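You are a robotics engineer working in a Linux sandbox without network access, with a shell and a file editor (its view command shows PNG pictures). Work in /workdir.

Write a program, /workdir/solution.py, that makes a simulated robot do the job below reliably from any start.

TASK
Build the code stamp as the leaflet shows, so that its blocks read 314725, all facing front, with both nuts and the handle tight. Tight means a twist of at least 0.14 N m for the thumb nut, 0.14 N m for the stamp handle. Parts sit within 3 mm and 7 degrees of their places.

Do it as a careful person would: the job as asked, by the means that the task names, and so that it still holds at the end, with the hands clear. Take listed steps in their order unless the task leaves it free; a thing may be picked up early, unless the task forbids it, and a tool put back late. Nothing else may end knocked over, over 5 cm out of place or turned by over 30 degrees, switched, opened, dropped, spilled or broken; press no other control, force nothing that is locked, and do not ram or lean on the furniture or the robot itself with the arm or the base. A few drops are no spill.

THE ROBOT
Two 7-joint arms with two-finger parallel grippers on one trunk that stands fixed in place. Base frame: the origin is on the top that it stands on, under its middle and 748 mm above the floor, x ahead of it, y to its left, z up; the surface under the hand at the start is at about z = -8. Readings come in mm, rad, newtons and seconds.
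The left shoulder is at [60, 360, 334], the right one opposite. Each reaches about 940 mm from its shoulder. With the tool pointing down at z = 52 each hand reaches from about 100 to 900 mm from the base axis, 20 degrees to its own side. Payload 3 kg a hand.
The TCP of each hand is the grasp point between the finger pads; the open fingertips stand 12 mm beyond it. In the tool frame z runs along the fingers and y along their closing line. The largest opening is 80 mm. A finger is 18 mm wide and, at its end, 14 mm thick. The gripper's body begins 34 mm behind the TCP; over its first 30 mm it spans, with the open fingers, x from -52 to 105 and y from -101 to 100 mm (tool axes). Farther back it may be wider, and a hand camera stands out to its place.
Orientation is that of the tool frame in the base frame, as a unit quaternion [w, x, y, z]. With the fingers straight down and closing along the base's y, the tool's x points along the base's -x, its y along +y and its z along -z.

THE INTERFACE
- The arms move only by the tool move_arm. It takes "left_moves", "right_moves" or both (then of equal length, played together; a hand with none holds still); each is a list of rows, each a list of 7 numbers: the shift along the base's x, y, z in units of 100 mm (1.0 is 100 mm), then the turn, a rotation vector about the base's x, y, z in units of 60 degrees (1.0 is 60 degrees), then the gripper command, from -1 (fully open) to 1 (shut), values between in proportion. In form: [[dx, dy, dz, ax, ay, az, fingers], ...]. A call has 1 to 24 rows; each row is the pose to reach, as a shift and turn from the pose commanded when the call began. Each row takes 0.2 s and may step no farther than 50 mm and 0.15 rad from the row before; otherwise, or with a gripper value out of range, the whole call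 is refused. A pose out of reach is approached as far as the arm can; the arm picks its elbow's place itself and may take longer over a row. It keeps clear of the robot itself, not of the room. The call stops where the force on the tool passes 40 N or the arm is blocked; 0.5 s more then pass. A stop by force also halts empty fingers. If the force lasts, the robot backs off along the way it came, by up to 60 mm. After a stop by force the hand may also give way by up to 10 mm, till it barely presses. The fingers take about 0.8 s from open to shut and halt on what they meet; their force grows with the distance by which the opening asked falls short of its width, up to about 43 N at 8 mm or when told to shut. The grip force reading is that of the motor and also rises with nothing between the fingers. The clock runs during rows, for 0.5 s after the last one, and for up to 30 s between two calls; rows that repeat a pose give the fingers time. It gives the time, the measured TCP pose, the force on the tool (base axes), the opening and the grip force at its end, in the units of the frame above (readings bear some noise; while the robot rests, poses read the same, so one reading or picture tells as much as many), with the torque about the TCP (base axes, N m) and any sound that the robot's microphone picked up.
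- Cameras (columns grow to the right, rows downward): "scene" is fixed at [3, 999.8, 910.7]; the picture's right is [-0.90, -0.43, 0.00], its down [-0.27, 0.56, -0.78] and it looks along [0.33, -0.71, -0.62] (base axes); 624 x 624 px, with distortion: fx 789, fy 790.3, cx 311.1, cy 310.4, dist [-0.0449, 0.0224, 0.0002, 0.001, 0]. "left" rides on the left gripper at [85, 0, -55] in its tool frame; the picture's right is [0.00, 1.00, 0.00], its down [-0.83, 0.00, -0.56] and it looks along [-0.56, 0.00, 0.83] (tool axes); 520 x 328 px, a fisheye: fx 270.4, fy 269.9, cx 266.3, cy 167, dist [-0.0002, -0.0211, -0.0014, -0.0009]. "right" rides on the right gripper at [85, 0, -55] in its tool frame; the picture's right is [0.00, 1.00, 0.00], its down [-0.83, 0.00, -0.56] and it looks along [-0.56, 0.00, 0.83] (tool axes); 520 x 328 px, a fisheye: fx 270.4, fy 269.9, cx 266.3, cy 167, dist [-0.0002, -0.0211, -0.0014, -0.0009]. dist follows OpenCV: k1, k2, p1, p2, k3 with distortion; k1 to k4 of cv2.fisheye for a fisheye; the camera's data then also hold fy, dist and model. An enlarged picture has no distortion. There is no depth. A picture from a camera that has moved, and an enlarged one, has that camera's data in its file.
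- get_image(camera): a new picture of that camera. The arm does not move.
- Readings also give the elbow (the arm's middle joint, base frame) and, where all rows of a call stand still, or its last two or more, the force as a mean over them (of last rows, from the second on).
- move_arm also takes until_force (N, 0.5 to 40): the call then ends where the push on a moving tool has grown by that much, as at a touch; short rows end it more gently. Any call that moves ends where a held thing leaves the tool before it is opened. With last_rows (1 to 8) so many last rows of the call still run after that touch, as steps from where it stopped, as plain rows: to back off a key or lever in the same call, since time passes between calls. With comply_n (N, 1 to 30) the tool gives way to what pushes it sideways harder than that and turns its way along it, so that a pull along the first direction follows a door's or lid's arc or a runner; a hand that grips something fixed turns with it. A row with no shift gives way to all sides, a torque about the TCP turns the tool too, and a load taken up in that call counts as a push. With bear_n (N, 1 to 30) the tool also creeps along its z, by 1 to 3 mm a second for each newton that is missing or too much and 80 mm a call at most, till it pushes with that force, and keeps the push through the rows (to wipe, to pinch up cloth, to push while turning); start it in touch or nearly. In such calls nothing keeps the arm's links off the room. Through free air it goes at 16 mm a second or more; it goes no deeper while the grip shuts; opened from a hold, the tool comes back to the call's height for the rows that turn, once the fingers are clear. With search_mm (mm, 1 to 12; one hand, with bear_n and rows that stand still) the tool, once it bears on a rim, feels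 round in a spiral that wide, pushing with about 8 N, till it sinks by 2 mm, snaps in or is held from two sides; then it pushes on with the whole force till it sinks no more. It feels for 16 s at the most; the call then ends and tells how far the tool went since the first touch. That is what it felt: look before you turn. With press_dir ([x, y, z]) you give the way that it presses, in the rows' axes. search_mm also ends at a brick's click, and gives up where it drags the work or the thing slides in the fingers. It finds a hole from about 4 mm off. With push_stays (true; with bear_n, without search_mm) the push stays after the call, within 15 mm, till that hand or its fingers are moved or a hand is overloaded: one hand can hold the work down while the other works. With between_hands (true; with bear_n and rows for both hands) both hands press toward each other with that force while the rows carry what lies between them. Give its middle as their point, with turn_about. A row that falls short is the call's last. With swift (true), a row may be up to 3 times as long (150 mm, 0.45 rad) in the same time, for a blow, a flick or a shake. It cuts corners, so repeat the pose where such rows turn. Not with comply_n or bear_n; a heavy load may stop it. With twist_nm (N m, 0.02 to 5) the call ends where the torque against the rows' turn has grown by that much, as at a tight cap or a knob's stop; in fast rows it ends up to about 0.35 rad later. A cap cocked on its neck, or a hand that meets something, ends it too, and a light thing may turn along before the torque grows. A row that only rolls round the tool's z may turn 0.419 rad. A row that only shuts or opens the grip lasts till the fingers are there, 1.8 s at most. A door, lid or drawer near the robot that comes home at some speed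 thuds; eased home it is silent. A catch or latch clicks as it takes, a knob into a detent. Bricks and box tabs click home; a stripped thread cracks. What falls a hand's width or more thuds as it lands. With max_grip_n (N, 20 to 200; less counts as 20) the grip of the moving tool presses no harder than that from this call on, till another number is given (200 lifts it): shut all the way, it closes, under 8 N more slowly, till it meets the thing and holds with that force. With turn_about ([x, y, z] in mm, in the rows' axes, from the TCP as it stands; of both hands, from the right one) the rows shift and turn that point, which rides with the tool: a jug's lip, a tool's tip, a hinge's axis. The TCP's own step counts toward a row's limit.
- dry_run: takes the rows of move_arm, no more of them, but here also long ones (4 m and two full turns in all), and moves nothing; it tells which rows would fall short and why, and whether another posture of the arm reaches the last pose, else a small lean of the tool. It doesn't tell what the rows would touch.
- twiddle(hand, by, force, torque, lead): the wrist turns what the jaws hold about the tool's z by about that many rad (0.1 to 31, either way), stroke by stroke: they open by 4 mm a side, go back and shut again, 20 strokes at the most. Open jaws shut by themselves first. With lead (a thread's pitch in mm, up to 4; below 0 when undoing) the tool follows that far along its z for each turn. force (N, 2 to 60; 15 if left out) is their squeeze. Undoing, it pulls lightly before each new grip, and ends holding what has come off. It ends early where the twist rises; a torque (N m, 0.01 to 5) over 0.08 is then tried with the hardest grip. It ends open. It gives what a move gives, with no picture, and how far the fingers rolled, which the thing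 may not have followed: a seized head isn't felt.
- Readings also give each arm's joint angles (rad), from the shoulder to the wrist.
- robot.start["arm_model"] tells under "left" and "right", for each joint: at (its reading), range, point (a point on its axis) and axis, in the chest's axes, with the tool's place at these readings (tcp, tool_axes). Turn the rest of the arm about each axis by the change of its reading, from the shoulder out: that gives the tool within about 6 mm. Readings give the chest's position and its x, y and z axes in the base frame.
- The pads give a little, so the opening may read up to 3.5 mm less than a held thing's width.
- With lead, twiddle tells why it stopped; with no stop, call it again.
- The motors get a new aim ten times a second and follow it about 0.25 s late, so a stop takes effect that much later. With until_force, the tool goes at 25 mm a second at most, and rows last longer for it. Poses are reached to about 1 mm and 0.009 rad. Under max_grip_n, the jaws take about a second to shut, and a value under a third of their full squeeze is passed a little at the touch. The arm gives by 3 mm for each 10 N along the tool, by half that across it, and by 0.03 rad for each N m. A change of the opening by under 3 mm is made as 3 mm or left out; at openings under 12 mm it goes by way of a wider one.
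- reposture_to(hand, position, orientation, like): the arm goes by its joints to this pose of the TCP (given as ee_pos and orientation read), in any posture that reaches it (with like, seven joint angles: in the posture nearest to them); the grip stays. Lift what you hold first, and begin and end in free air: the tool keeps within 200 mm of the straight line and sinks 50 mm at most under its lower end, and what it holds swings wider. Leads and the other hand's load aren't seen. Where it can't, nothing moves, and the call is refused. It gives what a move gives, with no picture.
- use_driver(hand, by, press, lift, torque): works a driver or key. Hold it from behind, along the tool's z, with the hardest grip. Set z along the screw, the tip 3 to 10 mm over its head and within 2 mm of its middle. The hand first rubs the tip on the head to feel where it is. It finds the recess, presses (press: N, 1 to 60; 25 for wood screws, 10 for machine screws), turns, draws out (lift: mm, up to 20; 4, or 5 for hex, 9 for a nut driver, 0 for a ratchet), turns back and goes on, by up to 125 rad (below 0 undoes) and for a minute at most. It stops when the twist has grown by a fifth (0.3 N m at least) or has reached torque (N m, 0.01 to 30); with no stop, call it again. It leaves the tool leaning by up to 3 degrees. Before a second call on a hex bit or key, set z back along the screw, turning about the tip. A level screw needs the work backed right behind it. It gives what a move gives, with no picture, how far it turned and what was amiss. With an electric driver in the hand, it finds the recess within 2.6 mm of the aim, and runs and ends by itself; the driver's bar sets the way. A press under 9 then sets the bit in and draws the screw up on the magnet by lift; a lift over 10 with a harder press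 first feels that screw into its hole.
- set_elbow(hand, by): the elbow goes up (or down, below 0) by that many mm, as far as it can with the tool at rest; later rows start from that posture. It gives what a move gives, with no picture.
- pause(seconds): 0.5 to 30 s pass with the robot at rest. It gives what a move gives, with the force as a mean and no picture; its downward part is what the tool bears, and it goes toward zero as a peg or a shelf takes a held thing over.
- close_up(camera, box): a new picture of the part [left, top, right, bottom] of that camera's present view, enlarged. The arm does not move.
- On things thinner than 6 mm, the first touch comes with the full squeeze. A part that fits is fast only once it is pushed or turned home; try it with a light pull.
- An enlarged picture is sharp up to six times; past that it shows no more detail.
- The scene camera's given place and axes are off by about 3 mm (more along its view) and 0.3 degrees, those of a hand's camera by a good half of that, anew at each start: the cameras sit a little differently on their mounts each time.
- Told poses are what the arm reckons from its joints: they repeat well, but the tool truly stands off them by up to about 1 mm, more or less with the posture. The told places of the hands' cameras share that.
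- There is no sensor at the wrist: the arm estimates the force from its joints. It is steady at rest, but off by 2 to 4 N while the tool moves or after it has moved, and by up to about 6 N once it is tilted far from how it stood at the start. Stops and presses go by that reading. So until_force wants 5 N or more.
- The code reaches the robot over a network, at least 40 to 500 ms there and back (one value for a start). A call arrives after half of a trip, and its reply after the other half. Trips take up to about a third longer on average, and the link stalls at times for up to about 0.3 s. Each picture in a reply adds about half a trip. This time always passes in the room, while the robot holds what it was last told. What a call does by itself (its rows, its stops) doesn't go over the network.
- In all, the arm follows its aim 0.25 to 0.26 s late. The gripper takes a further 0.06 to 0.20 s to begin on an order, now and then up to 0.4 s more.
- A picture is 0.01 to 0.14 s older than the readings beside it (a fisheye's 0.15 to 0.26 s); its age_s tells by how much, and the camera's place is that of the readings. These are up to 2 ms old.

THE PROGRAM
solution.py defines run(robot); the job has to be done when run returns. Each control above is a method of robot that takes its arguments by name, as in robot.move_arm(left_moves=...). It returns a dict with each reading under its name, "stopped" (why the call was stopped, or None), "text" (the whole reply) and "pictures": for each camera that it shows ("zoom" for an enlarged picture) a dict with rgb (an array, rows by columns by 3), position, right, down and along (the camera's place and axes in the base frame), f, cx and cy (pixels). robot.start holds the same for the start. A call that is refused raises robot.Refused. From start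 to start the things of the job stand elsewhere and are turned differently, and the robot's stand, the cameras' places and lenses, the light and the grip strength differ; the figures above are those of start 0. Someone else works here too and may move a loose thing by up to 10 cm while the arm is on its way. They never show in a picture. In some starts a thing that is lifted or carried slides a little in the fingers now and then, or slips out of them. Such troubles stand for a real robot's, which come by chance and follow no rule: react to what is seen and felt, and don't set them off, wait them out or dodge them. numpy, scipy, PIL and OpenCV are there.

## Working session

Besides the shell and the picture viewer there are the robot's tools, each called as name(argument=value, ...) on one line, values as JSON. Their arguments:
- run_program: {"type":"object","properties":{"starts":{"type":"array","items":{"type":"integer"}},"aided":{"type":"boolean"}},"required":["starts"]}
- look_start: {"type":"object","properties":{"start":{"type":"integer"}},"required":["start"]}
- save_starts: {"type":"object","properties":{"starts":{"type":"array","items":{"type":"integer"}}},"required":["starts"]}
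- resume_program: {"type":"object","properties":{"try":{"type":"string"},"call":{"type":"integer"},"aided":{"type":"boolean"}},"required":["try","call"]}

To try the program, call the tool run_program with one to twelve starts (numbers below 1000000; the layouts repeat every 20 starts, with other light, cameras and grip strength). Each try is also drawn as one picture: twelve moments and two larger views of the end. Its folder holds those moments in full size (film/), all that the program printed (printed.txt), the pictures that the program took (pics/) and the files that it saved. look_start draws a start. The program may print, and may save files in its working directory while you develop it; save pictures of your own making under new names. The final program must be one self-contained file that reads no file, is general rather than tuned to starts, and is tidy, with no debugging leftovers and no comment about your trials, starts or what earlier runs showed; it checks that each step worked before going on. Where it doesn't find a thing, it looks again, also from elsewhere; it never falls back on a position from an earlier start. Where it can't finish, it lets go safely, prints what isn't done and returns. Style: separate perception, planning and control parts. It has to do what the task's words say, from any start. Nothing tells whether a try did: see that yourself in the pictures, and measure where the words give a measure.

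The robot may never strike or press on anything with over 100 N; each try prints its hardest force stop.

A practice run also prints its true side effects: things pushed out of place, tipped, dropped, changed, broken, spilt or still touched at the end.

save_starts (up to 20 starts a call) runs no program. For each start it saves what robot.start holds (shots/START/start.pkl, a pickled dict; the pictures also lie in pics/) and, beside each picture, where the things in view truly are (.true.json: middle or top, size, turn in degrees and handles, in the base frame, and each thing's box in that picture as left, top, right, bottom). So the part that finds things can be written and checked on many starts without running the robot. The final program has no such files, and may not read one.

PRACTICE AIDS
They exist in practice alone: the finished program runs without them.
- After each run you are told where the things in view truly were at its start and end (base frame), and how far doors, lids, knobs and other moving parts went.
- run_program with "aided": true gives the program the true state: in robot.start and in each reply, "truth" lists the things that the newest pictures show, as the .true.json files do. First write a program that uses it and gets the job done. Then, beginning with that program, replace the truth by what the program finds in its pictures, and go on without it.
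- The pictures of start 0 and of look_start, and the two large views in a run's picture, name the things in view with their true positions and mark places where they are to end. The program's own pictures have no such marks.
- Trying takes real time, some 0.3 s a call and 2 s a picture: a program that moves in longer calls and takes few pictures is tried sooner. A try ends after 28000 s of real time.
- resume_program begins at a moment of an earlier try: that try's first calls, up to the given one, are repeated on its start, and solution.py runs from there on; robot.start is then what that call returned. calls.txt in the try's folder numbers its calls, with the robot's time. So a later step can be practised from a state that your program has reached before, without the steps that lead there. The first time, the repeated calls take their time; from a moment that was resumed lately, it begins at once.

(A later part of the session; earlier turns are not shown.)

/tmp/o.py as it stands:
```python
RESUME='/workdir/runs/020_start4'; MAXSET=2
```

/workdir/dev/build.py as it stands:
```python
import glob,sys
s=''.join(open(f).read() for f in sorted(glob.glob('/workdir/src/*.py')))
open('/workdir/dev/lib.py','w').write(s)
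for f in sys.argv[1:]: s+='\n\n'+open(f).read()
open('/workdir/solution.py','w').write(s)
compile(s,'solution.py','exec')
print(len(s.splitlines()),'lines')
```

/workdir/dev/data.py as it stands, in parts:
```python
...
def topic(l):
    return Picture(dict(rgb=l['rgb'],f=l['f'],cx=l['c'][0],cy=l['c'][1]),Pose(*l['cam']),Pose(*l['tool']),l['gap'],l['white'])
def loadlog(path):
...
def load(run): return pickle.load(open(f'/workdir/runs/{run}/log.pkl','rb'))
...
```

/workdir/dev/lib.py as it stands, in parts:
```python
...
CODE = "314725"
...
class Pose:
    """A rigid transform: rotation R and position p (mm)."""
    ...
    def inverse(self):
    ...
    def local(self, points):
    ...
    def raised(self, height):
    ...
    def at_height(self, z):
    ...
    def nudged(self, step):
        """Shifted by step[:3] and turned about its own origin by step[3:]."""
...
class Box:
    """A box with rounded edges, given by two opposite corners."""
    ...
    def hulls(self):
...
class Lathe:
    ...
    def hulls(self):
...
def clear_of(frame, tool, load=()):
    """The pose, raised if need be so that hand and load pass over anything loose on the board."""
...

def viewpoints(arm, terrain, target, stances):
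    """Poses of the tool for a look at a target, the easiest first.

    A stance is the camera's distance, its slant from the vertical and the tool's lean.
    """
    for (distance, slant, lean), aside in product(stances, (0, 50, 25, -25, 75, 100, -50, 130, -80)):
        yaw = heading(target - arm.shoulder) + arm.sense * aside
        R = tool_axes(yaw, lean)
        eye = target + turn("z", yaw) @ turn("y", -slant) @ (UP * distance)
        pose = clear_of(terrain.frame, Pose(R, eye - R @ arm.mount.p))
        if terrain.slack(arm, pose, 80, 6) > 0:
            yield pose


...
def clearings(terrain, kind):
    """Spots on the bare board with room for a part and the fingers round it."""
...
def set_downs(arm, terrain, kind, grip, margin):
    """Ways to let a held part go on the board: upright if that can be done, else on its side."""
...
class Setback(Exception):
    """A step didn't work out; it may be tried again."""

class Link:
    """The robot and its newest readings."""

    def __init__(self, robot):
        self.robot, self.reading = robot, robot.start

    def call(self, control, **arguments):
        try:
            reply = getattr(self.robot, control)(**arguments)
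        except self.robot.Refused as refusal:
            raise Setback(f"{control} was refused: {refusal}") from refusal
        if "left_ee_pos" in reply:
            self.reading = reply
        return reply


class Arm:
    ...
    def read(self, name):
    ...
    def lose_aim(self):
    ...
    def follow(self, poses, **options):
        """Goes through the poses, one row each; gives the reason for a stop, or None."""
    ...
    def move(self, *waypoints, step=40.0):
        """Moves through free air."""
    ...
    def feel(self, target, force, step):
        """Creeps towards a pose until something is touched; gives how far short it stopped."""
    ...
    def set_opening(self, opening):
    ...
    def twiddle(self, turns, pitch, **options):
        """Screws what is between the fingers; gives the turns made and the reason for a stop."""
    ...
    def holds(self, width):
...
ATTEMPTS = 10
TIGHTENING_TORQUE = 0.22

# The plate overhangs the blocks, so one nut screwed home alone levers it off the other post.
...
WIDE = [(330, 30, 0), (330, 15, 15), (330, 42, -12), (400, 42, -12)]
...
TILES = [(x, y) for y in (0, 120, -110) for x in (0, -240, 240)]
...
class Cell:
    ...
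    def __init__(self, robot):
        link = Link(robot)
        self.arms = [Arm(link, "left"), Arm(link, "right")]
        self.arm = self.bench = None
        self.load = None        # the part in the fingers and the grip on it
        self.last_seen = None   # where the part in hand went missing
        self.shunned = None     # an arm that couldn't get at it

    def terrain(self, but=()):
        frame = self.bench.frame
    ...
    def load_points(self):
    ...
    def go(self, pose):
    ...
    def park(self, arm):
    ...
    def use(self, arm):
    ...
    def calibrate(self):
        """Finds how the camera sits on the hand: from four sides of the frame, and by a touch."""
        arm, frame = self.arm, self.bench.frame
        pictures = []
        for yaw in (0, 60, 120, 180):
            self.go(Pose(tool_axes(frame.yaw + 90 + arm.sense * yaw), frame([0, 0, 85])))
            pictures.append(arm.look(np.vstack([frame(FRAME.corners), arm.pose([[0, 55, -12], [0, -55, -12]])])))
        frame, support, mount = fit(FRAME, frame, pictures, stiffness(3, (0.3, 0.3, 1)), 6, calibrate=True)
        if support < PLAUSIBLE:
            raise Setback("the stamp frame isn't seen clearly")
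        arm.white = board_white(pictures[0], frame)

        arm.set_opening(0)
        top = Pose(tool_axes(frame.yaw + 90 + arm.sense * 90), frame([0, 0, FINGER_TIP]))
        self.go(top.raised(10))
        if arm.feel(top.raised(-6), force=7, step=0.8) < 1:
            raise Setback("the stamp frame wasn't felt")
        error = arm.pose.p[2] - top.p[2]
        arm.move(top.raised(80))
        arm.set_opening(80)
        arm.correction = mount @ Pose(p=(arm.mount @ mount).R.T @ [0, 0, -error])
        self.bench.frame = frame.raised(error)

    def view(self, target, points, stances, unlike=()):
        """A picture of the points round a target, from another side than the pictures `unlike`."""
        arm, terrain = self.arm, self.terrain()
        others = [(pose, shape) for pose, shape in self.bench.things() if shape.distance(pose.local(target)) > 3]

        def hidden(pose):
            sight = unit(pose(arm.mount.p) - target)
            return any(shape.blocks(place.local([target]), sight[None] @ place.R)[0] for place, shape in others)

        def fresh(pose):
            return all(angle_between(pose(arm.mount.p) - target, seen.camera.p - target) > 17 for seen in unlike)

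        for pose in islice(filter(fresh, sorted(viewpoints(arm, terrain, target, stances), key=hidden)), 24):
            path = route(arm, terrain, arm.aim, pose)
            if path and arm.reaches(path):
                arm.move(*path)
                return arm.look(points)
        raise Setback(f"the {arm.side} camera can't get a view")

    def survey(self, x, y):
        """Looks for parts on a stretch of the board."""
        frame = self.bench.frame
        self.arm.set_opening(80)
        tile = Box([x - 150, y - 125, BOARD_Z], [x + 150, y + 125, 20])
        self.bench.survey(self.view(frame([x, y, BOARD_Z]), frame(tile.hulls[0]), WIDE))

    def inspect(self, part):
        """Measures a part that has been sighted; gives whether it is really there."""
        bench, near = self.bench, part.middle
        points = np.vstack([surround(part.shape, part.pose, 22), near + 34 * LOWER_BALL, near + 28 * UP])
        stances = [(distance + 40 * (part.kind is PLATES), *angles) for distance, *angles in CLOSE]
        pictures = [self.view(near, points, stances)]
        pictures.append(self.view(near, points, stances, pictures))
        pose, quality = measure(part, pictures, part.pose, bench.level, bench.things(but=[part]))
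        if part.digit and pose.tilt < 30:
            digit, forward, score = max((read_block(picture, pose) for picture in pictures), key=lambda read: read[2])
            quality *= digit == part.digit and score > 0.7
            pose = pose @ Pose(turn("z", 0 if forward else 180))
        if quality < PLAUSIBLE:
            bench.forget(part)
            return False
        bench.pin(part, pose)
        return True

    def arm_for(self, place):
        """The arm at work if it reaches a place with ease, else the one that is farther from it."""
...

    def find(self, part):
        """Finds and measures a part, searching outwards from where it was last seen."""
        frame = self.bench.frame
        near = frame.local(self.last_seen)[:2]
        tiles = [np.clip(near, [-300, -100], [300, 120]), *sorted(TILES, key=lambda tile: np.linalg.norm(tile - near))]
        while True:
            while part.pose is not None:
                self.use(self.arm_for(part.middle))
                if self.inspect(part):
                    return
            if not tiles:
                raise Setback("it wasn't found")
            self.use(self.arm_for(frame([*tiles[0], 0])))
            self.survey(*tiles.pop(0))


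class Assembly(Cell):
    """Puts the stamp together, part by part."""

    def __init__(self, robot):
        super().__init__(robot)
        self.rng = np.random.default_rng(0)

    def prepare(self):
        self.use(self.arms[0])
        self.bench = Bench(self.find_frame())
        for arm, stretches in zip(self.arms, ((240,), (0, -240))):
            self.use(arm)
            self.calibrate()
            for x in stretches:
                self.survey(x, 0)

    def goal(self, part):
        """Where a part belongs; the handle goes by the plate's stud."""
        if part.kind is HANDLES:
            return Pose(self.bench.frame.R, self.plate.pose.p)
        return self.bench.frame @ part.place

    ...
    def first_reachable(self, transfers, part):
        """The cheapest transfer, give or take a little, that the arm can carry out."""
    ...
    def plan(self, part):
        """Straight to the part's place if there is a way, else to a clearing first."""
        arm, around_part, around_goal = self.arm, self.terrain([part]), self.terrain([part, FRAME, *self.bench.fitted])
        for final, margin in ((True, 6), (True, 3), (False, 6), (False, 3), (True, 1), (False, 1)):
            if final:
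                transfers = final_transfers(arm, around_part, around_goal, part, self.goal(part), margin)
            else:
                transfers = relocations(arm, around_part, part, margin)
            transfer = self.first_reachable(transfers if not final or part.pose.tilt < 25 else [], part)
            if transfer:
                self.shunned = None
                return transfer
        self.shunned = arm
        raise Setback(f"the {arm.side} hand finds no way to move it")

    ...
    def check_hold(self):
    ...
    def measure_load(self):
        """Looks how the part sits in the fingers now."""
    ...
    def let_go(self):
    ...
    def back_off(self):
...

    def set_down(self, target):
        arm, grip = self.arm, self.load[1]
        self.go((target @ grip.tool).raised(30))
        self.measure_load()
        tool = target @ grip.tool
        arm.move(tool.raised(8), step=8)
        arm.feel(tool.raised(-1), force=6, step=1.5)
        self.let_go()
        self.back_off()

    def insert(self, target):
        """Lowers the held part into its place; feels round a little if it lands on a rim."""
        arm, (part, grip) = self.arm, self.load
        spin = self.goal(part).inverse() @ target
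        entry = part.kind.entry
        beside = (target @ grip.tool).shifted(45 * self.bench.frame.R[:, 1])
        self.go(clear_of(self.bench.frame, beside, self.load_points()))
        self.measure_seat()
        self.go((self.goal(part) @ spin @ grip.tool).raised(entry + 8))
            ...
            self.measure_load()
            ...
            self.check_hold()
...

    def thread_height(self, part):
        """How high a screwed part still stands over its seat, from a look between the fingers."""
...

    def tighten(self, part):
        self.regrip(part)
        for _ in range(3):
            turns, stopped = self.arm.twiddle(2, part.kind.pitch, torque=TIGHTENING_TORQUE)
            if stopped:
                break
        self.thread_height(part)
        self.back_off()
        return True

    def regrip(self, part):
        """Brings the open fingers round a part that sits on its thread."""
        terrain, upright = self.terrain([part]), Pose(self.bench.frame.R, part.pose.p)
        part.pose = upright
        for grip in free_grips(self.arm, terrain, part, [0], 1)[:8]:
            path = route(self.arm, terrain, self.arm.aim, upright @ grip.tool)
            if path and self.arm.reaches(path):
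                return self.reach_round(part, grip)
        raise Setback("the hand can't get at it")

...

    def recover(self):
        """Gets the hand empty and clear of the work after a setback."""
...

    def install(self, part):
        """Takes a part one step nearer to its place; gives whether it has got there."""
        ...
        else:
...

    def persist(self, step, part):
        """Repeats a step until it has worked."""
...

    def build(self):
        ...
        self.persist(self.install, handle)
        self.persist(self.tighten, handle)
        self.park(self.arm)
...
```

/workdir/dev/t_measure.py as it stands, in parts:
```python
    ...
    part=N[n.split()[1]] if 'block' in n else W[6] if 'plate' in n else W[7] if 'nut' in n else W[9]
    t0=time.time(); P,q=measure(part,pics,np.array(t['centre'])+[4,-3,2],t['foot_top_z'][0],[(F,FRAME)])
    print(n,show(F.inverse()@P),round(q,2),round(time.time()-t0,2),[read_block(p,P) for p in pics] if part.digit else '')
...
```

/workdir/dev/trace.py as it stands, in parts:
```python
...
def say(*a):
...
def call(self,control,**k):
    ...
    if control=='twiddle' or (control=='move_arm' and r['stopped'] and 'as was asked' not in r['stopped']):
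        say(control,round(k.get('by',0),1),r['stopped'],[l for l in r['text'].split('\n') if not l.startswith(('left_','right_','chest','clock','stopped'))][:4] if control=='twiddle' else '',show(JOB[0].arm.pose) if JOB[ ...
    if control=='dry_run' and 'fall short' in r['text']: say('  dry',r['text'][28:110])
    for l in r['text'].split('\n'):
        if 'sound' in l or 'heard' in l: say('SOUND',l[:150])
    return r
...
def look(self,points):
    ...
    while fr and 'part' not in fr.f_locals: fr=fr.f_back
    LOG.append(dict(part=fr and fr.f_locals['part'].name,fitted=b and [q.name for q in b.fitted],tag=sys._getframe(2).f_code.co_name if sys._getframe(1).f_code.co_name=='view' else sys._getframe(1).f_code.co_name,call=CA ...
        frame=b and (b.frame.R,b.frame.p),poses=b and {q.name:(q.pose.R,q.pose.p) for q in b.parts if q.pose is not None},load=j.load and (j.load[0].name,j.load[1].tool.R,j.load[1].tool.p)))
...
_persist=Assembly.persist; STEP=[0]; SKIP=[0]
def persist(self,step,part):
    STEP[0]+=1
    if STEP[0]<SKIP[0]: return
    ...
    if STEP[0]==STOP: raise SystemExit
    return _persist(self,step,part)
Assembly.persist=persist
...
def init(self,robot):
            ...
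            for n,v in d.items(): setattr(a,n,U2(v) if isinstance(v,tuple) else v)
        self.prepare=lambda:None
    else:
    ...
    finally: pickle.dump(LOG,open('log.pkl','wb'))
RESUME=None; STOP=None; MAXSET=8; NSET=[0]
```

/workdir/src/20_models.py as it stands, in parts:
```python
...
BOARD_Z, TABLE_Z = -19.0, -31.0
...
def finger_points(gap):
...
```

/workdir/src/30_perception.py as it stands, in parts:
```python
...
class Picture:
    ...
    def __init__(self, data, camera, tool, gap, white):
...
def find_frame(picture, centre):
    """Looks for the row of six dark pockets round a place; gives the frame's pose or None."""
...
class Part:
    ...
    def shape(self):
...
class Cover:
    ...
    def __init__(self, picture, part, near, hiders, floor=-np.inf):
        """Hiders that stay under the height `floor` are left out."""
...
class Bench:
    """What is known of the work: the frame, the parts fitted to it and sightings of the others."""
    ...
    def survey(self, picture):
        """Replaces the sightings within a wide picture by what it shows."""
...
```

```bash
cd /workdir && cat > dev/ed.py <<'E'
def sub(f,a,b):
    s=open(f).read(); assert s.count(a)==1,(f,a,s.count(a)); open(f,'w').write(s.replace(a,b))
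def between(f,a,b,new):
    "replace from marker a up to (not including) marker b"
    s=open(f).read(); assert s.count(a)==1,(f,a,s.count(a)); i=s.index(a); j=s.index(b,i+1) if b else len(s); open(f,'w').write(s[:i]+new+s[j:])
H,G,M,P,L,C,J=['/workdir/src/'+n+'.py' for n in '00_header 10_geometry 20_models 30_perception 40_planning 50_control 60_job'.split()]
T='/workdir/dev/trace.py'
E
PYTHONPATH=dev python3 - <<'E'
from ed import *
sub(C,'''class Link:''','''class Defeat(Exception):
    """The job can't be finished."""


class Link:''')
sub(L,'''def viewpoints(arm, terrain, target, stances):
    """Poses of the tool for a look at a target, the easiest first.
''','''def viewpoints(arm, terrain, target, stances, skew):
    """Poses of the tool for a look at a target, the easiest first, all turned by `skew` degrees.
''')
sub(L,"arm.sense * aside\n","arm.sense * aside + skew\n")
sub(J,'''        self.shunned = None     # an arm that couldn't get at it
''','''        self.shunned = None     # an arm that couldn't get at it
        self.rng = np.random.default_rng(0)     # so that a second attempt differs from the first
''')
sub(J,'''    def __init__(self, robot):
        super().__init__(robot)
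        self.rng = np.random.default_rng(0)

''','')
sub(J,'''        for pose in islice(filter(fresh, sorted(viewpoints(arm, terrain, target, stances), key=hidden)), 24):
''','''        poses = viewpoints(arm, terrain, target, stances, self.rng.uniform(-10, 10))
        for pose in islice(filter(fresh, sorted(poses, key=hidden)), 24):
''')
sub(J,'''        raise Setback(f"the {arm.side} camera can't get a view")''','''        self.shunned = arm
        raise Setback(f"the {arm.side} camera can't get a view")''')
between(J,"    def survey(self, x, y):","    def inspect(",'''    def survey(self, x, y, unlike=()):
        """Looks for parts on a stretch of the board; gives the picture."""
        frame = self.bench.frame
        self.arm.set_opening(80)
        tile = Box([x - 150, y - 125, BOARD_Z], [x + 150, y + 125, 20])
        picture = self.view(frame([x, y, BOARD_Z]), frame(tile.hulls[0]), WIDE, unlike)
        self.bench.survey(picture)
        return picture

''')
between(J,"    def find(self, part):","class Assembly",'''    def follow_up(self, part):
        """Inspects the sightings of a part until one proves true."""
        while part.pose is not None:
            self.use(self.arm_for(part.middle))
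            if self.inspect(part):
                return True
        return False

    def find(self, part):
        """Finds and measures a part: outwards from where it was last seen, then from other sides."""
        frame = self.bench.frame
        near = np.clip(frame.local(self.last_seen)[:2], [-300, -100], [300, 120])
        seen = {tile: [] for tile in sorted([tuple(near), *TILES], key=lambda tile: np.linalg.norm(tile - near))}
        tiles = list(seen) * 2
        while not self.follow_up(part):
            if not tiles:
                raise Defeat(f"the {part.name} wasn't found")
            tile = tiles.pop(0)
            self.use(self.arm_for(frame([*tile, 0])))
            seen[tile].append(self.survey(*tile, seen[tile]))


''')
between(J,"    def prepare(self):","    def goal(",'''    def prepare(self):
        self.use(self.arms[0])
        self.bench = Bench(self.find_frame())
        for arm, stretches in zip(self.arms, ((240,), (0, -240))):
            self.use(arm)
            self.calibrate()
            for x in stretches:
                self.survey(x, 0)
        return True

''')
sub(J,'''        arm, frame = self.arm, self.bench.frame
        pictures = []
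''','''        arm, frame = self.arm, self.bench.frame
        arm.correction, pictures = Pose(), []
        arm.set_opening(80)
''')
between(J,"    def set_down(self, target):","    def insert(",'''    def set_down(self, target):
        """Lowers the held part onto the board; with more room if it isn't seen how it is held."""
        arm, grip, doubt = self.arm, self.load[1], 1
        self.go((target @ grip.tool).raised(30))
        try:
            self.measure_load()
        except Setback:
            self.check_hold()
            doubt = 8
        tool = target @ grip.tool
        arm.move(tool.raised(6 + 2 * doubt), step=8)
        arm.feel(tool.raised(-doubt), force=6, step=1.5)
        self.let_go()
        self.back_off()

''')
between(J,"    def tighten(self, part):","    def regrip(",'''    def tighten(self, part):
        """Turns a screwed part until the wrist feels the full torque; notes how far that took."""
        self.use(self.arm_for(part.middle))
        self.regrip(part)
        self.play[part] = 0.0
        for _ in range(3):
            turns, stopped = self.arm.twiddle(2, part.kind.pitch, torque=TIGHTENING_TORQUE)
            self.play[part] += turns
            if stopped:
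                break
        if "torque asked" not in (stopped or ""):
            raise Setback(f"it doesn't come tight: {stopped}")
        if self.thread_height(part) > 1.8:
            raise Setback("it jams short of its seat")
        self.back_off()
        return True

''')
between(J,"    def recover(self):","    def install(",'''    def put_aside(self):
        """Sets the held part down on the board: in good order, or else just as it is held."""
        arm, (part, grip), terrain = self.arm, self.load, self.terrain()
        arm.move(clear_of(self.bench.frame, arm.aim, self.load_points()), step=10)
        transfer = self.first_reachable(islice(set_downs(arm, terrain, part.kind, grip, 3), 40), part)
        held = arm.aim @ grip.tool.inverse()
        spot = min(clearings(terrain, part.kind), key=lambda spot: np.linalg.norm(spot - held.p))
        lowest = np.vstack([held(part.shape.corners), arm.aim(finger_points(grip.opening))])[:, 2].min()
        self.set_down(transfer.target if transfer else Pose(held.R, spot).raised(held.p[2] - lowest))

    def recover(self):
        """Gets the hand empty and clear of the work after a setback."""
        arm = self.arm
        for _ in range(4):
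            try:
                arm.lose_aim()
                if self.load and arm.holds(self.load[1].width):
                    self.put_aside()
                elif self.load:
                    arm.set_opening(max(arm.gap, self.load[1].width) + 8)
                    self.load = None
                return self.back_off()
            except Setback as setback:
                print(f"While clearing the hand: {setback}")
        raise Defeat(f"the {arm.side} hand can't get clear")

''')
between(J,"    def persist(self, step, part):",None,'''    def persist(self, step, *parts):
        """Repeats a step until it has worked."""
        title = " ".join([step.__name__, *(f"the {part.name}" for part in parts)])
        self.last_seen, self.shunned = self.arm.pose.p, None
        for _ in range(ATTEMPTS):
            try:
                if step(*parts):
                    return
            except Setback as setback:
                print(f"Trying to {title}: {setback}")
                self.last_seen = self.arm.pose.p
                if self.bench:
                    self.recover()
        raise Defeat(f"all attempts to {title} failed")

    def tighten_in_turn(self, *parts):
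        """Goes round the parts until none of them turns any further."""
        for count, part in enumerate(parts * 5, 1):
            self.persist(self.tighten, part)
            if count >= len(parts) and all(self.play[other] < FIRM for other in parts):
                self.tight += parts
                return
        raise Defeat(f"the {part.name} keeps turning")

    def build(self):
        self.use(self.arms[0])
        self.persist(self.prepare)
        *stack, left_nut, right_nut, handle = self.bench.wanted
        for part in (*stack, left_nut, right_nut):
            self.persist(self.install, part)
        self.tighten_in_turn(right_nut, left_nut)
        self.persist(self.install, handle)
        self.tighten_in_turn(handle)

    def undone(self):
        """What is still to do, in words."""
        if self.bench is None:
            return ["no part is fitted"]
        return [f"the {part.name} isn't {'tight' if part in self.bench.fitted else 'fitted'}"
                for part in self.bench.wanted if part not in (self.tight if part.kind.pitch else self.bench.fitted)]

    def withdraw(self):
        """Leaves the hands empty and away from the work."""
        if self.load:
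            self.arm.feel(self.arm.aim.at_height(self.bench.level), force=6, step=2)
            self.let_go()
        for arm in self.arms:
            self.park(arm)


def run(robot):
    assembly = Assembly(robot)
    for stage in (assembly.build, assembly.withdraw):
        try:
            stage()
        except (Setback, Defeat) as reason:
            print(f"Stopped: {reason}.")
    undone = assembly.undone()
    print(f"Not done: {'; '.join(undone)}." if undone else f"The stamp is built and reads {CODE}.")
''')
sub(J,'''    def prepare(self):''','''    def __init__(self, robot):
        super().__init__(robot)
        self.play = {}      # the turns that each screwed part made when it was last tightened
        self.tight = []

    def prepare(self):''')
sub(J,'''TIGHTENING_TORQUE = 0.22
''','''
# A screwed part is tight once this torque (N m) moves it by less than so many turns.
TIGHTENING_TORQUE, FIRM = 0.22, 0.08
''')
# shim
sub(T,"rgb=p.rgb,","rgb=cv2.imencode('.jpg',p.rgb[...,::-1],[cv2.IMWRITE_JPEG_QUALITY,98,cv2.IMWRITE_JPEG_SAMPLING_FACTOR,cv2.IMWRITE_JPEG_SAMPLING_FACTOR_444])[1],")
sub(T,'''def persist(self,step,part):
''','''def persist(self,step,*parts):
    if not parts: return _persist(self,step)
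    part=parts[0]
''')
sub(T,"    return _persist(self,step,part)","    return _persist(self,step,*parts)")
sub(T,"self.prepare=lambda:None","self.prepare=lambda:True; self.use=lambda arm,u=self.use:setattr(self,'use',u)")
sub(T,'''    for l in r['text'].split('\\n'):
        if 'sound' in l or 'heard' in l: say('SOUND',l[:150])
''','''    odd={a:b for a,b in r.items() if not a.startswith(('left_','right_','chest','clock','stopped','text','pictures','truth','fingers rolled','strokes'))}
    if odd and control!='dry_run' and str(sorted(odd)) not in SEEN or 'sound' in str(odd) or 'heard' in str(odd): say('ODD',control,str(odd)[:300]); SEEN.add(str(sorted(odd)))
    if control=='close_up' and TRUTH and r.get('truth'): say('TRUTH',[{a:b for a,b in t.items() if a not in('box','size')} for t in (r['truth']['things'] if isinstance(r['truth'],dict) and 'things' in r['truth'] else r['truth']) if any(w in t['name'] for w in TRUTH)])
''')
sub(T,"RESUME=None;","SEEN=set(); TRUTH=(); RESUME=None;")
sub('/workdir/dev/data.py',"dict(rgb=l['rgb'],","dict(rgb=l['rgb'] if l['rgb'].ndim==3 else cv2.imdecode(l['rgb'],1)[...,::-1].copy(),")
E
echo "RESUME='/workdir/runs/025_start4'; MAXSET=3; TRUTH=('nut','plate','handle')" > /tmp/o.py; python3 dev/build.py dev/trace.py /tmp/o.py; grep -n truth dev/*.py | head -5
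```

```text
2000 lines
dev/collect.py:3:    link=Link(robot); L,R=Arm(link,'left'),Arm(link,'right'); log=[]; truth={}
dev/collect.py:5:        for t in link.reading.get('truth',[]): truth[(t['name'],tuple(t['centre']))]=t
dev/collect.py:30:        for (name,_),t in list(truth.items()):
dev/collect.py:38:    pickle.dump((log,list(truth.values()),(F.R,F.p)),open('log.pkl','wb'))
dev/lib.py:603:    """Fits a model to the edges in pictures, starting within `reach` mm of the truth.
```

resume_program(try="025_start4", call=382, aided=true)

```text
start 4: the program ran to its end; ended at 1309 s after 105 calls; force stops 0; side effects: none; picture: runs/026_start4/film.png
truly, at the start (base frame, mm): number one block middle [272.0, 182.0, 25.0], turned -85.0 degrees; number two block middle [198.0, 226.0, 25.0], turned -85.0 degrees; number three block middle [280.0, 82.0, 25.0], turned -85.0 degrees; number four block middle [206.0, 126.0, 25.0], turned -85.0 degrees; number five block middle [268.0, 232.0, 25.0], turned -85.0 degrees; number seven block middle [211.0, 76.0, 25.0], turned -85.0 degrees; back plate middle [343.0, -294.0, 29.0], turned -85.0 degrees; thumb nut middle [247.0, -232.0, 17.0], turned -85.0 degrees; thumb nut middle [252.0, -292.0, 17.0], turned -85.0 degrees; stamp handle middle [258.0, -366.0, 45.0], turned -85.0 degrees; leaflet middle [573.0, -52.0, 130.0], turned -85.0 degrees; number zero block middle [276.0, 132.0, 25.0], turned -85.0 degrees
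truly, at the end (base frame, mm): number one block middle [270.0, -39.0, 27.0], turned -85.0 degrees; number three block middle [269.0, -19.0, 27.0], turned -85.0 degrees; number five block middle [277.0, -119.0, 27.0], turned -85.0 degrees; back plate middle [273.0, -69.0, 53.0], turned -85.0 degrees; thumb nut middle [267.0, 5.0, 59.0], turned 141.0 degrees; thumb nut middle [279.0, -142.0, 58.0], turned 55.0 degrees; stamp handle middle [258.0, -366.0, 45.0], turned -85.0 degrees; red t-shirt middle [316.0, 445.0, 34.0], its own corners (two of the hem, then the upper outer ends) [[248.0, 446.0, 3.0], [310.0, 444.0, 3.0], [358.0, 358.0, 4.0], [254.0, 502.0, 2.0]], the middle of its top edge [420.0, 430.0, 3.0], 19% lying open; returns basket middle [326.0, 437.0, 30.0], turned -85.0 degrees
Stopped: the left thumb nut keeps turning.
Not done: the left thumb nut isn't tight; the right thumb nut isn't tight; the handle isn't fitted.
```

```bash
cd /workdir && grep -v TRUTH runs/026_start4/trace.txt | grep -v remeasure | cut -c1-220; grep TRUTH runs/026_start4/trace.txt | sed "s/'name': //g; s/'centre': //g; s/'foot_top_z'//g" | cut -c1-330
```

```text
[383|858s] ===== 10 tighten right thumb nut
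[385|859s] ODD move_arm {"left joints allow a turn about the tool's z of": [3.142, -3.84]}
[388|862s] ODD close_up {'4.73 times; it has an f, cx and cy of its own': ''}
[390|880s] twiddle 12.6 the twist at the wrist rose to the torque asked for ['fingers rolled: 0.733', 'strokes: 2'] [73.6  0.3 37.5][-179.9   -0.1  154.8] 39.7
[392|881s] ODD close_up {'3.38 times; it has an f, cx and cy of its own': ''}
[392|881s]   measure_on_axis#1 [73.5  0.5 30.8][0.1 0.3 0. ] q0.93 0.2s
[393|883s] ===== 11 tighten left thumb nut
[398|888s] ODD close_up {'4.72 times; it has an f, cx and cy of its own': ''}
[400|950s] twiddle 12.6 None ['fingers rolled: 9.599', 'strokes: 7'] [-73.9   0.6  37.8][180.    0.1 160. ] 40.0
[401|962s] twiddle 12.6 the twist at the wrist rose to the torque asked for ['fingers rolled: 0.035', 'strokes: 2'] [-74.2   0.6  37.5][-179.9    0.1  156.7] 38.9
[403|963s] ODD close_up {'3.42 times; it has an f, cx and cy of its own': ''}
[403|963s]   measure_on_axis#3 [-73.8   0.3  30.6][ 0.1  0.  -0. ] q0.84 0.3s
[404|966s] ===== 12 tighten right thumb nut
[411|988s] twiddle 12.6 the twist at the wrist rose to the torque asked for ['fingers rolled: 1.03', 'strokes: 2'] [74.2 -0.7 36.8][-179.9    0.3  151.1] 39.2
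[413|990s] ODD close_up {'3.36 times; it has an f, cx and cy of its own': ''}
[413|990s]   measure_on_axis#5 [73.   0.4 30.8][0.1 0.2 0. ] q0.87 0.3s
[414|992s] ===== 13 tighten left thumb nut
[421|1065s] twiddle 12.6 None ['fingers rolled: 12.566', 'strokes: 8'] [-75.2   0.5  39.5][-179.9    0.   163.2] 39.4
[422|1079s] twiddle 12.6 the twist at the wrist rose to the torque asked for ['fingers rolled: 0.681', 'strokes: 2'] [-75.    1.   39.7][-179.9   -0.2  118.1] 40.0
[424|1081s] ODD close_up {'3.52 times; it has an f, cx and cy of its own': ''}
[424|1081s]   measure_on_axis#7 [-75.    0.3  30.7][ 0.   0.1 -0. ] q0.95 0.3s
[425|1083s] ===== 14 tighten right thumb nut
[432|1138s] twiddle 12.6 the twist at the wrist rose to the torque asked for ['fingers rolled: 4.363', 'strokes: 6'] [73.4  0.  38.1][-179.9   -0.2  124.1] 39.7
[434|1139s] ODD close_up {'3.44 times; it has an f, cx and cy of its own': ''}
[434|1139s]   measure_on_axis#9 [73.2  0.2 30.8][0.2 0.1 0. ] q0.93 0.2s
[435|1141s] ===== 15 tighten left thumb nut
[440|1146s] ODD close_up {'4.77 times; it has an f, cx and cy of its own': ''}
[442|1163s] twiddle 12.6 the twist at the wrist rose to the torque asked for ['fingers rolled: 0.681', 'strokes: 2'] [-75.1   0.2  38.1][-180.     0.1  118.8] 40.0
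[444|1164s] ODD close_up {'3.41 times; it has an f, cx and cy of its own': ''}
[444|1164s]   measure_on_axis#11 [-75.1   0.3  30.8][ 0.2  0.1 -0. ] q0.88 0.3s
[445|1166s] ===== 16 tighten right thumb nut
[450|1171s] ODD close_up {'4.78 times; it has an f, cx and cy of its own': ''}
[452|1205s] twiddle 12.6 the twist at the wrist rose to the torque asked for ['fingers rolled: 5.027', 'strokes: 4'] [73.  -0.1 37.9][180.   -0.1  61.2] 38.9
[454|1206s]   measure_on_axis#13 [73.2  0.4 30.9][ 0.2 -0.1  0. ] q0.92 0.3s
[455|1208s] ===== 17 tighten left thumb nut
[462|1230s] twiddle 12.6 the twist at the wrist rose to the torque asked for ['fingers rolled: 0.035', 'strokes: 2'] [-75.    0.6  37.7][179.9   0.3 149.7] 39.7
[464|1232s]   measure_on_axis#15 [-75.    0.8  30.9][ 0.2  0.1 -0. ] q0.85 0.3s
[465|1234s] ===== 18 tighten right thumb nut
[472|1272s] twiddle 12.6 the twist at the wrist rose to the torque asked for ['fingers rolled: 5.027', 'strokes: 4'] [72.8 -0.5 38.4][180.   -0.2  61.1] 38.9
[474|1273s] ODD close_up {'3.40 times; it has an f, cx and cy of its own': ''}
[474|1273s]   measure_on_axis#17 [73.3  0.3 31. ][ 0.2 -0.1  0. ] q0.91 0.3s
[475|1276s] ===== 19 tighten left thumb nut
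[482|1298s] twiddle 12.6 the twist at the wrist rose to the torque asked for ['fingers rolled: 0.035', 'strokes: 2'] [-74.3   0.4  37.3][-179.9    0.1  149.9] 40.0
[484|1299s]   measure_on_axis#19 [-75.    0.8  30.8][ 0.2  0.1 -0. ] q0.92 0.3s
[388|862s] TRUTH [{'back plate', [273.0, -69.0, 53.0], 'yaw': -85.0, 'tilt': 0, : [43.0, 62.0]}, {'thumb nut', [267.0, 5.0, 59.0], 'yaw': -96.0, 'tilt': 0, : [51.0, 66.0]}, {'thumb nut', [279.0, -142.0, 58.0], 'yaw': 89.0, 'tilt': 0, : [51.0, 66.0]}, {'stamp handle', [258.0, -366.0, 45.0], 'yaw': -85.0, 'tilt': 0, : [9.0, 80.0]}
[392|881s] TRUTH [{'back plate', [273.0, -69.0, 53.0], 'yaw': -84.0, 'tilt': 0, : [43.0, 62.0]}, {'thumb nut', [266.0, 5.0, 59.0], 'yaw': -95.0, 'tilt': 0, : [51.0, 66.0]}, {'thumb nut', [279.0, -142.0, 58.0], 'yaw': 55.0, 'tilt': 0, : [51.0, 66.0]}, {'stamp handle', [258.0, -366.0, 45.0], 'yaw': -85.0, 'tilt': 0, : [9.0, 80.0]}
[398|888s] TRUTH [{'back plate', [273.0, -69.0, 53.0], 'yaw': -84.0, 'tilt': 0, : [43.0, 62.0]}, {'thumb nut', [266.0, 5.0, 59.0], 'yaw': -95.0, 'tilt': 0, : [51.0, 66.0]}, {'thumb nut', [279.0, -142.0, 58.0], 'yaw': 55.0, 'tilt': 0, : [51.0, 66.0]}, {'stamp handle', [258.0, -366.0, 45.0], 'yaw': -85.0, 'tilt': 0, : [9.0, 80.0]}
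[403|963s] TRUTH [{'back plate', [274.0, -70.0, 53.0], 'yaw': -85.0, 'tilt': 0, : [43.0, 62.0]}, {'thumb nut', [267.0, 4.0, 59.0], 'yaw': 146.0, 'tilt': 0, : [51.0, 66.0]}, {'thumb nut', [280.0, -143.0, 58.0], 'yaw': 55.0, 'tilt': 0, : [51.0, 66.0]}, {'stamp handle', [258.0, -366.0, 45.0], 'yaw': -85.0, 'tilt': 0, : [9.0, 80.0]}
[409|970s] TRUTH [{'back plate', [274.0, -70.0, 53.0], 'yaw': -85.0, 'tilt': 0, : [43.0, 62.0]}, {'thumb nut', [267.0, 4.0, 59.0], 'yaw': 146.0, 'tilt': 0, : [51.0, 66.0]}, {'thumb nut', [280.0, -143.0, 58.0], 'yaw': 55.0, 'tilt': 0, : [51.0, 66.0]}, {'stamp handle', [258.0, -366.0, 45.0], 'yaw': -85.0, 'tilt': 0, : [9.0, 80.0]}
[413|990s] TRUTH [{'back plate', [273.0, -69.0, 53.0], 'yaw': -85.0, 'tilt': 0, : [43.0, 62.0]}, {'thumb nut', [267.0, 5.0, 59.0], 'yaw': 146.0, 'tilt': 0, : [51.0, 66.0]}, {'thumb nut', [279.0, -142.0, 58.0], 'yaw': 55.0, 'tilt': 0, : [51.0, 66.0]}, {'stamp handle', [258.0, -366.0, 45.0], 'yaw': -85.0, 'tilt': 0, : [9.0, 80.0]}
[419|996s] TRUTH [{'back plate', [273.0, -69.0, 53.0], 'yaw': -85.0, 'tilt': 0, : [43.0, 62.0]}, {'thumb nut', [267.0, 5.0, 59.0], 'yaw': 146.0, 'tilt': 0, : [51.0, 66.0]}, {'thumb nut', [279.0, -142.0, 58.0], 'yaw': 55.0, 'tilt': 0, : [51.0, 66.0]}, {'stamp handle', [258.0, -366.0, 45.0], 'yaw': -85.0, 'tilt': 0, : [9.0, 80.0]}
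[424|1081s] TRUTH [{'back plate', [273.0, -69.0, 53.0], 'yaw': -85.0, 'tilt': 0, : [43.0, 62.0]}, {'thumb nut', [267.0, 5.0, 59.0], 'yaw': 142.0, 'tilt': 0, : [51.0, 66.0]}, {'thumb nut', [279.0, -142.0, 58.0], 'yaw': 55.0, 'tilt': 0, : [51.0, 66.0]}, {'stamp handle', [258.0, -366.0, 45.0], 'yaw': -85.0, 'tilt': 0, : [9.0, 80.0]
[430|1088s] TRUTH [{'back plate', [273.0, -69.0, 53.0], 'yaw': -85.0, 'tilt': 0, : [43.0, 62.0]}, {'thumb nut', [267.0, 5.0, 59.0], 'yaw': 142.0, 'tilt': 0, : [51.0, 66.0]}, {'thumb nut', [279.0, -142.0, 58.0], 'yaw': 55.0, 'tilt': 0, : [51.0, 66.0]}, {'stamp handle', [258.0, -366.0, 45.0], 'yaw': -85.0, 'tilt': 0, : [9.0, 80.0]
[434|1139s] TRUTH [{'back plate', [273.0, -69.0, 53.0], 'yaw': -85.0, 'tilt': 0, : [43.0, 62.0]}, {'thumb nut', [266.0, 5.0, 59.0], 'yaw': 142.0, 'tilt': 0, : [51.0, 66.0]}, {'thumb nut', [279.0, -142.0, 58.0], 'yaw': 55.0, 'tilt': 0, : [51.0, 66.0]}, {'stamp handle', [258.0, -366.0, 45.0], 'yaw': -85.0, 'tilt': 0, : [9.0, 80.0]
[440|1146s] TRUTH [{'back plate', [273.0, -69.0, 53.0], 'yaw': -85.0, 'tilt': 0, : [43.0, 62.0]}, {'thumb nut', [266.0, 5.0, 59.0], 'yaw': 142.0, 'tilt': 0, : [51.0, 66.0]}, {'thumb nut', [279.0, -142.0, 58.0], 'yaw': 55.0, 'tilt': 0, : [51.0, 66.0]}, {'stamp handle', [258.0, -366.0, 45.0], 'yaw': -85.0, 'tilt': 0, : [9.0, 80.0]
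[444|1164s] TRUTH [{'back plate', [273.0, -69.0, 53.0], 'yaw': -85.0, 'tilt': 0, : [43.0, 62.0]}, {'thumb nut', [267.0, 5.0, 59.0], 'yaw': 142.0, 'tilt': 0, : [51.0, 66.0]}, {'thumb nut', [279.0, -142.0, 58.0], 'yaw': 55.0, 'tilt': 0, : [51.0, 66.0]}, {'stamp handle', [258.0, -366.0, 45.0], 'yaw': -85.0, 'tilt': 0, : [9.0, 80.0]
[450|1171s] TRUTH [{'back plate', [273.0, -69.0, 53.0], 'yaw': -85.0, 'tilt': 0, : [43.0, 62.0]}, {'thumb nut', [267.0, 5.0, 59.0], 'yaw': 142.0, 'tilt': 0, : [51.0, 66.0]}, {'thumb nut', [279.0, -142.0, 58.0], 'yaw': 55.0, 'tilt': 0, : [51.0, 66.0]}, {'stamp handle', [258.0, -366.0, 45.0], 'yaw': -85.0, 'tilt': 0, : [9.0, 80.0]
[454|1206s] TRUTH [{'back plate', [273.0, -69.0, 53.0], 'yaw': -85.0, 'tilt': 0, : [43.0, 62.0]}, {'thumb nut', [267.0, 5.0, 59.0], 'yaw': 141.0, 'tilt': 0, : [51.0, 66.0]}, {'thumb nut', [279.0, -142.0, 58.0], 'yaw': 55.0, 'tilt': 0, : [51.0, 66.0]}, {'stamp handle', [258.0, -366.0, 45.0], 'yaw': -85.0, 'tilt': 0, : [9.0, 80.0]
[460|1215s] TRUTH [{'back plate', [273.0, -69.0, 53.0], 'yaw': -85.0, 'tilt': 0, : [43.0, 62.0]}, {'thumb nut', [267.0, 5.0, 59.0], 'yaw': 141.0, 'tilt': 0, : [51.0, 66.0]}, {'thumb nut', [279.0, -142.0, 58.0], 'yaw': 55.0, 'tilt': 0, : [51.0, 66.0]}, {'stamp handle', [258.0, -366.0, 45.0], 'yaw': -85.0, 'tilt': 0, : [9.0, 80.0]
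[464|1232s] TRUTH [{'back plate', [273.0, -69.0, 53.0], 'yaw': -85.0, 'tilt': 0, : [43.0, 62.0]}, {'thumb nut', [267.0, 5.0, 59.0], 'yaw': 141.0, 'tilt': 0, : [51.0, 66.0]}, {'thumb nut', [279.0, -142.0, 58.0], 'yaw': 55.0, 'tilt': 0, : [51.0, 66.0]}, {'stamp handle', [258.0, -366.0, 45.0], 'yaw': -85.0, 'tilt': 0, : [9.0, 80.0]
[470|1239s] TRUTH [{'back plate', [273.0, -69.0, 53.0], 'yaw': -85.0, 'tilt': 0, : [43.0, 62.0]}, {'thumb nut', [267.0, 5.0, 59.0], 'yaw': 141.0, 'tilt': 0, : [51.0, 66.0]}, {'thumb nut', [279.0, -142.0, 58.0], 'yaw': 55.0, 'tilt': 0, : [51.0, 66.0]}, {'stamp handle', [258.0, -366.0, 45.0], 'yaw': -85.0, 'tilt': 0, : [9.0, 80.0]
[474|1273s] TRUTH [{'back plate', [273.0, -69.0, 53.0], 'yaw': -85.0, 'tilt': 0, : [43.0, 62.0]}, {'thumb nut', [267.0, 5.0, 59.0], 'yaw': 141.0, 'tilt': 0, : [51.0, 66.0]}, {'thumb nut', [279.0, -142.0, 58.0], 'yaw': 55.0, 'tilt': 0, : [51.0, 66.0]}, {'stamp handle', [258.0, -366.0, 45.0], 'yaw': -85.0, 'tilt': 0, : [9.0, 80.0]
[480|1282s] TRUTH [{'back plate', [273.0, -69.0, 53.0], 'yaw': -85.0, 'tilt': 0, : [43.0, 62.0]}, {'thumb nut', [267.0, 5.0, 59.0], 'yaw': 141.0, 'tilt': 0, : [51.0, 66.0]}, {'thumb nut', [279.0, -142.0, 58.0], 'yaw': 55.0, 'tilt': 0, : [51.0, 66.0]}, {'stamp handle', [258.0, -366.0, 45.0], 'yaw': -85.0, 'tilt': 0, : [9.0, 80.0]
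[484|1299s] TRUTH [{'back plate', [273.0, -69.0, 53.0], 'yaw': -85.0, 'tilt': 0, : [43.0, 62.0]}, {'thumb nut', [267.0, 5.0, 59.0], 'yaw': 141.0, 'tilt': 0, : [51.0, 66.0]}, {'thumb nut', [279.0, -142.0, 58.0], 'yaw': 55.0, 'tilt': 0, : [51.0, 66.0]}, {'stamp handle', [258.0, -366.0, 45.0], 'yaw': -85.0, 'tilt': 0, : [9.0, 80.0]
```

```bash
cd /workdir && ls -la --time-style=full-iso runs/026_start4 | cut -c30-; PYTHONPATH=dev python3 - <<'E'
from ed import *
between(J,"    def tighten(self, part):","    def regrip(",'''    def tighten(self, part):
        """Turns a screwed part until the wrist feels the full torque, and looks that it is home."""
        self.use(self.arm_for(part.middle))
        self.regrip(part)
        for _ in range(4):
            _, stopped = self.arm.twiddle(1.5, part.kind.pitch, force=TIGHTENING_SQUEEZE, torque=TIGHTENING_TORQUE)
            if stopped:
                break
        if "torque asked" not in (stopped or ""):
            raise Setback(f"it doesn't come tight: {stopped}")
        if self.thread_height(part) > 1.8:
            raise Setback("it jams short of its seat")
        self.back_off()
        self.tight.add(part)
        return True

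''')
between(J,"    def tighten_in_turn(","    def build(","")
sub(J,'''        self.tighten_in_turn(right_nut, left_nut)
''','''        for nut in (right_nut, left_nut, right_nut):
            self.persist(self.tighten, nut)
''')
sub(J,"self.tighten_in_turn(handle)","self.persist(self.tighten, handle)")
sub(J,'''        self.play = {}      # the turns that each screwed part made when it was last tightened
        self.tight = []
''','''        self.tight = set()
''')
sub(J,'''
# A screwed part is tight once this torque (N m) moves it by less than so many turns.
TIGHTENING_TORQUE, FIRM = 0.22, 0.08
''','''TIGHTENING_SQUEEZE, TIGHTENING_TORQUE = 22.0, 0.22
''')
sub(T,"not a.startswith(('left_',","'times; it has' not in a and 'joints allow' not in a and not a.startswith(('left_',")
sub(T,"[{a:b for a,b in t.items() if a not in('box','size')} for t in","[(t['name'][-6:],t['centre'],t['yaw']) for t in")
E
cat > /tmp/o.py <<'E'
RESUME='/workdir/runs/025_start4'; MAXSET=3
def probe(self,part,limit,n):
    arm=self.arm; self.regrip(part); arm.set_opening(0); out=[]
    def yaw():
        r=arm.link.call('close_up',camera=arm.side,box=[200,100,330,230]); t=min(r['truth'],key=lambda t:np.linalg.norm(t['centre']-part.middle)); return t['yaw']
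    arm.link.call('pause',seconds=.5); t0=arm.read('ft_torque')[2]; out.append(f'{t0} y{yaw()}')
    for k in range(n):
        arm.follow([arm.aim.nudged(np.r_[0,0,0,0,0,-.025])]*3); t=arm.read('ft_torque')[2]-t0
        out.append(f'{t:.2f}'+(f' y{yaw()}' if k%2 else ''))
        if abs(t)>limit: break
    say('PROBE',part.name,'gf',arm.read('finger_force'),' | '.join(out)); arm.set_opening(part.kind.sides[0][1]+12); say('after',yaw(),arm.read('ft_torque')); self.back_off()
def build(self):
    *stack,ln,rn,h=self.bench.wanted; STEP[0]=9; self.use(self.arm)
    self.persist(self.tighten,rn); self.persist(self.tighten,ln); probe(self,ln,.36,14)
    self.persist(self.install,h); self.persist(self.tighten,h); probe(self,h,2,40); probe(self,rn,2,40)
Assembly.build=build
E
python3 dev/build.py dev/trace.py /tmp/o.py
```

```text
4096 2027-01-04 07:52:32.836371700 +0000 .
4096 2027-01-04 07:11:27.424253838 +0000 ..
9741 1970-01-01 00:00:00.000000000 +0000 calls.txt
4096 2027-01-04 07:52:32.816371699 +0000 film
9609 1970-01-01 00:00:00.000000000 +0000 film.png
3065 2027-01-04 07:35:38.389650340 +0000 lens.pkl
6697 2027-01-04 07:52:05.362165061 +0000 log.pkl
4096 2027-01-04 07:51:56.870104077 +0000 pics
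 143 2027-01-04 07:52:05.358521456 +0000 printed.txt
4733 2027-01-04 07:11:27.430518635 +0000 solution.py
5253 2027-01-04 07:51:13.467725483 +0000 states.pkl
3932 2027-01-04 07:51:57.148369994 +0000 trace.txt
2003 lines
```

resume_program(try="025_start4", call=382, aided=true)

```text
start 4: the program ran to its end; ended at 1211 s after 142 calls; force stops 0; side effects: none; picture: runs/027_start4/film.png
truly, at the start (base frame, mm): number one block middle [272.0, 182.0, 25.0], turned -85.0 degrees; number two block middle [198.0, 226.0, 25.0], turned -85.0 degrees; number three block middle [280.0, 82.0, 25.0], turned -85.0 degrees; number four block middle [206.0, 126.0, 25.0], turned -85.0 degrees; number five block middle [268.0, 232.0, 25.0], turned -85.0 degrees; number seven block middle [211.0, 76.0, 25.0], turned -85.0 degrees; back plate middle [343.0, -294.0, 29.0], turned -85.0 degrees; thumb nut middle [247.0, -232.0, 17.0], turned -85.0 degrees; thumb nut middle [252.0, -292.0, 17.0], turned -85.0 degrees; stamp handle middle [258.0, -366.0, 45.0], turned -85.0 degrees; leaflet middle [573.0, -52.0, 130.0], turned -85.0 degrees; number zero block middle [276.0, 132.0, 25.0], turned -85.0 degrees
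truly, at the end (base frame, mm): number one block middle [270.0, -39.0, 27.0], turned -85.0 degrees; number two block middle [276.0, -99.0, 27.0], turned -85.0 degrees; number three block middle [268.0, -19.0, 27.0], turned -85.0 degrees; number four block middle [272.0, -59.0, 27.0], turned -85.0 degrees; number five block middle [277.0, -119.0, 27.0], turned -85.0 degrees; number seven block middle [274.0, -79.0, 27.0], turned -85.0 degrees; back plate middle [273.0, -69.0, 53.0], turned -85.0 degrees; thumb nut middle [266.0, 5.0, 59.0], turned 137.0 degrees; thumb nut middle [280.0, -142.0, 58.0], turned 55.0 degrees; stamp handle middle [273.0, -69.0, 87.0], turned -61.0 degrees; stamp frame middle [273.0, -69.0, 38.0], turned -85.0 degrees; stamp kit board middle [303.0, -66.0, 11.0], turned -85.0 degrees; number zero block middle [276.0, 132.0, 25.0], turned -85.0 degrees; number six block middle [202.0, 176.0, 25.0], turned -85.0 degrees; leaflet middle [573.0, -52.0, 130.0], turned -85.0 degrees
Trying to install the handle: it doesn't run down its thread: it turns too hard, or the strokes slip, at about 0.47 N m
Trying to install the handle: it doesn't run down its thread: it turns too hard, or the strokes slip, at about 0.42 N m
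Trying to install the handle: it doesn't run down its thread: it turns too hard, or the strokes slip, at about 0.36 N m
Trying to install the handle: it doesn't run down its thread: it turns too hard, or the strokes slip, at about 0.40 N m
dev stop
```

```bash
cd /workdir && grep -v "dry\|remeasure" runs/027_start4/trace.txt | cut -c1-700
```

```text
[383|858s] ===== 10 tighten right thumb nut
[390|880s] twiddle 9.4 the twist at the wrist rose to the torque asked for ['fingers rolled: 0.733', 'strokes: 2'] [73.4  0.3 37.2][-179.9   -0.1  155.1] 40.0
[392|881s]   measure_on_axis#1 [73.4  0.4 30.9][0.1 0.3 0. ] q0.89 0.3s
[393|883s] ===== 11 tighten left thumb nut
[400|909s] twiddle 9.4 the twist at the wrist rose to the torque asked for ['fingers rolled: 2.164', 'strokes: 3'] [-74.1   0.   38.1][-179.9   -0.    92.4] 39.7
[402|910s]   measure_on_axis#3 [-74.3  -0.   30.6][ 0.1 -0.  -0. ] q0.91 0.3s
[433|944s] PROBE left thumb nut gf 29.4 0.08 y142.0 | 0.08 | 0.05 y141.0 | -0.01 | -0.08 y142.0 | -0.13 | -0.13 y142.0 | -0.21 | -0.09 y142.0 | 0.09 | 0.11 y141.0 | 0.14 | 0.15 y140.0 | 0.17 | 0.19 y137.0
[435|946s] after 137.0 [ 0.17 -0.14  0.06]
[436|948s] ===== 12 install handle
[447|958s]   measure#6 handle [294.3 -39.2 -18.2][  0.1   0.  159.7] q0.84 0.8s
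[450|958s]  plan left final=True cost2.0 w36 pick-151.0,[-0. -0. -0.] place-130.0,[ 0.  0. -0.] target[ 0.7 -0.3 22.7][  0.   0. 180.] 0.5s
[461|980s]  measure_seat #8 [0. 0. 0.][0. 0. 0.] 0.2s
[464|983s]   measure_held#9 d[ 0.1 -0.3  0.4][-0.1 -0.3 -0. ] q0.69 gap34.3 1.6s
[466|989s]  feel short 7.3 [0.2 0.4 7.3] F[-0.3 -0.2  0.5] gap34.3 gf28.9 0.0s
[469|992s]   measure_on_axis#10 [-0.4  0.8 27.7][  -0.2   -0.3 -179.9] q0.69 0.5s
[470|1047s] twiddle 15.1 None ['fingers rolled: 15.08', 'strokes: 6'] [-0.5  0.4 81.9][179.7  -0.6  -9.1] 53.7
[472|1048s]   measure_on_axis#11 [-0.1  0.6 25.2][   0.1    0.2 -179.9] q0.68 0.5s
[473|1091s] twiddle 8.8 it turns too hard, or the strokes slip, at about 0.47 N m ['fingers rolled: 3.805', 'strokes: 5'] [-0.6  0.8 80.7][179.9   0.8 134.8] 53.5
[473|1091s] SETBACK it doesn't run down its thread: it turns too hard, or the strokes slip, at about 0.47 N m
[481|1099s]   measure#13 handle [-0.7  0.7 23.2][ 0.8  0.1 71.3] q0.79 1.7s
[489|1109s]   measure_on_axis#15 [-0.8  0.8 24.2][0.1 0.2 0. ] q0.77 0.5s
[490|1130s] twiddle 3.7 it turns too hard, or the strokes slip, at about 0.42 N m ['fingers rolled: 0.436', 'strokes: 3'] [-0.5  0.9 80.8][180.   -0.1 126.5] 53.5
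[490|1130s] SETBACK it doesn't run down its thread: it turns too hard, or the strokes slip, at about 0.42 N m
[498|1139s]   measure#17 handle [-0.6  0.5 23.7][-0.   0.1 62. ] q0.67 1.8s
[506|1149s]   measure_on_axis#19 [-0.8  0.8 24. ][0.1 0.2 0. ] q0.76 0.5s
[507|1170s] twiddle 3.1 it turns too hard, or the strokes slip, at about 0.36 N m ['fingers rolled: 0.436', 'strokes: 3'] [-0.2  0.6 81. ][180.   -0.  142.4] 53.5
[507|1170s] SETBACK it doesn't run down its thread: it turns too hard, or the strokes slip, at about 0.36 N m
[515|1178s]   measure#21 handle [-0.5  0.7 23.3][-0.   0.1 83.3] q0.78 1.8s
[523|1190s]   measure_on_axis#23 [-0.9  0.8 23.9][0.1 0.2 0. ] q0.75 0.5s
[524|1211s] twiddle 2.7 it turns too hard, or the strokes slip, at about 0.40 N m ['fingers rolled: 0.436', 'strokes: 3'] [-0.7  1.2 80.4][-179.9   -0.1  126.3] 53.5
[524|1211s] SETBACK it doesn't run down its thread: it turns too hard, or the strokes slip, at about 0.40 N m
```

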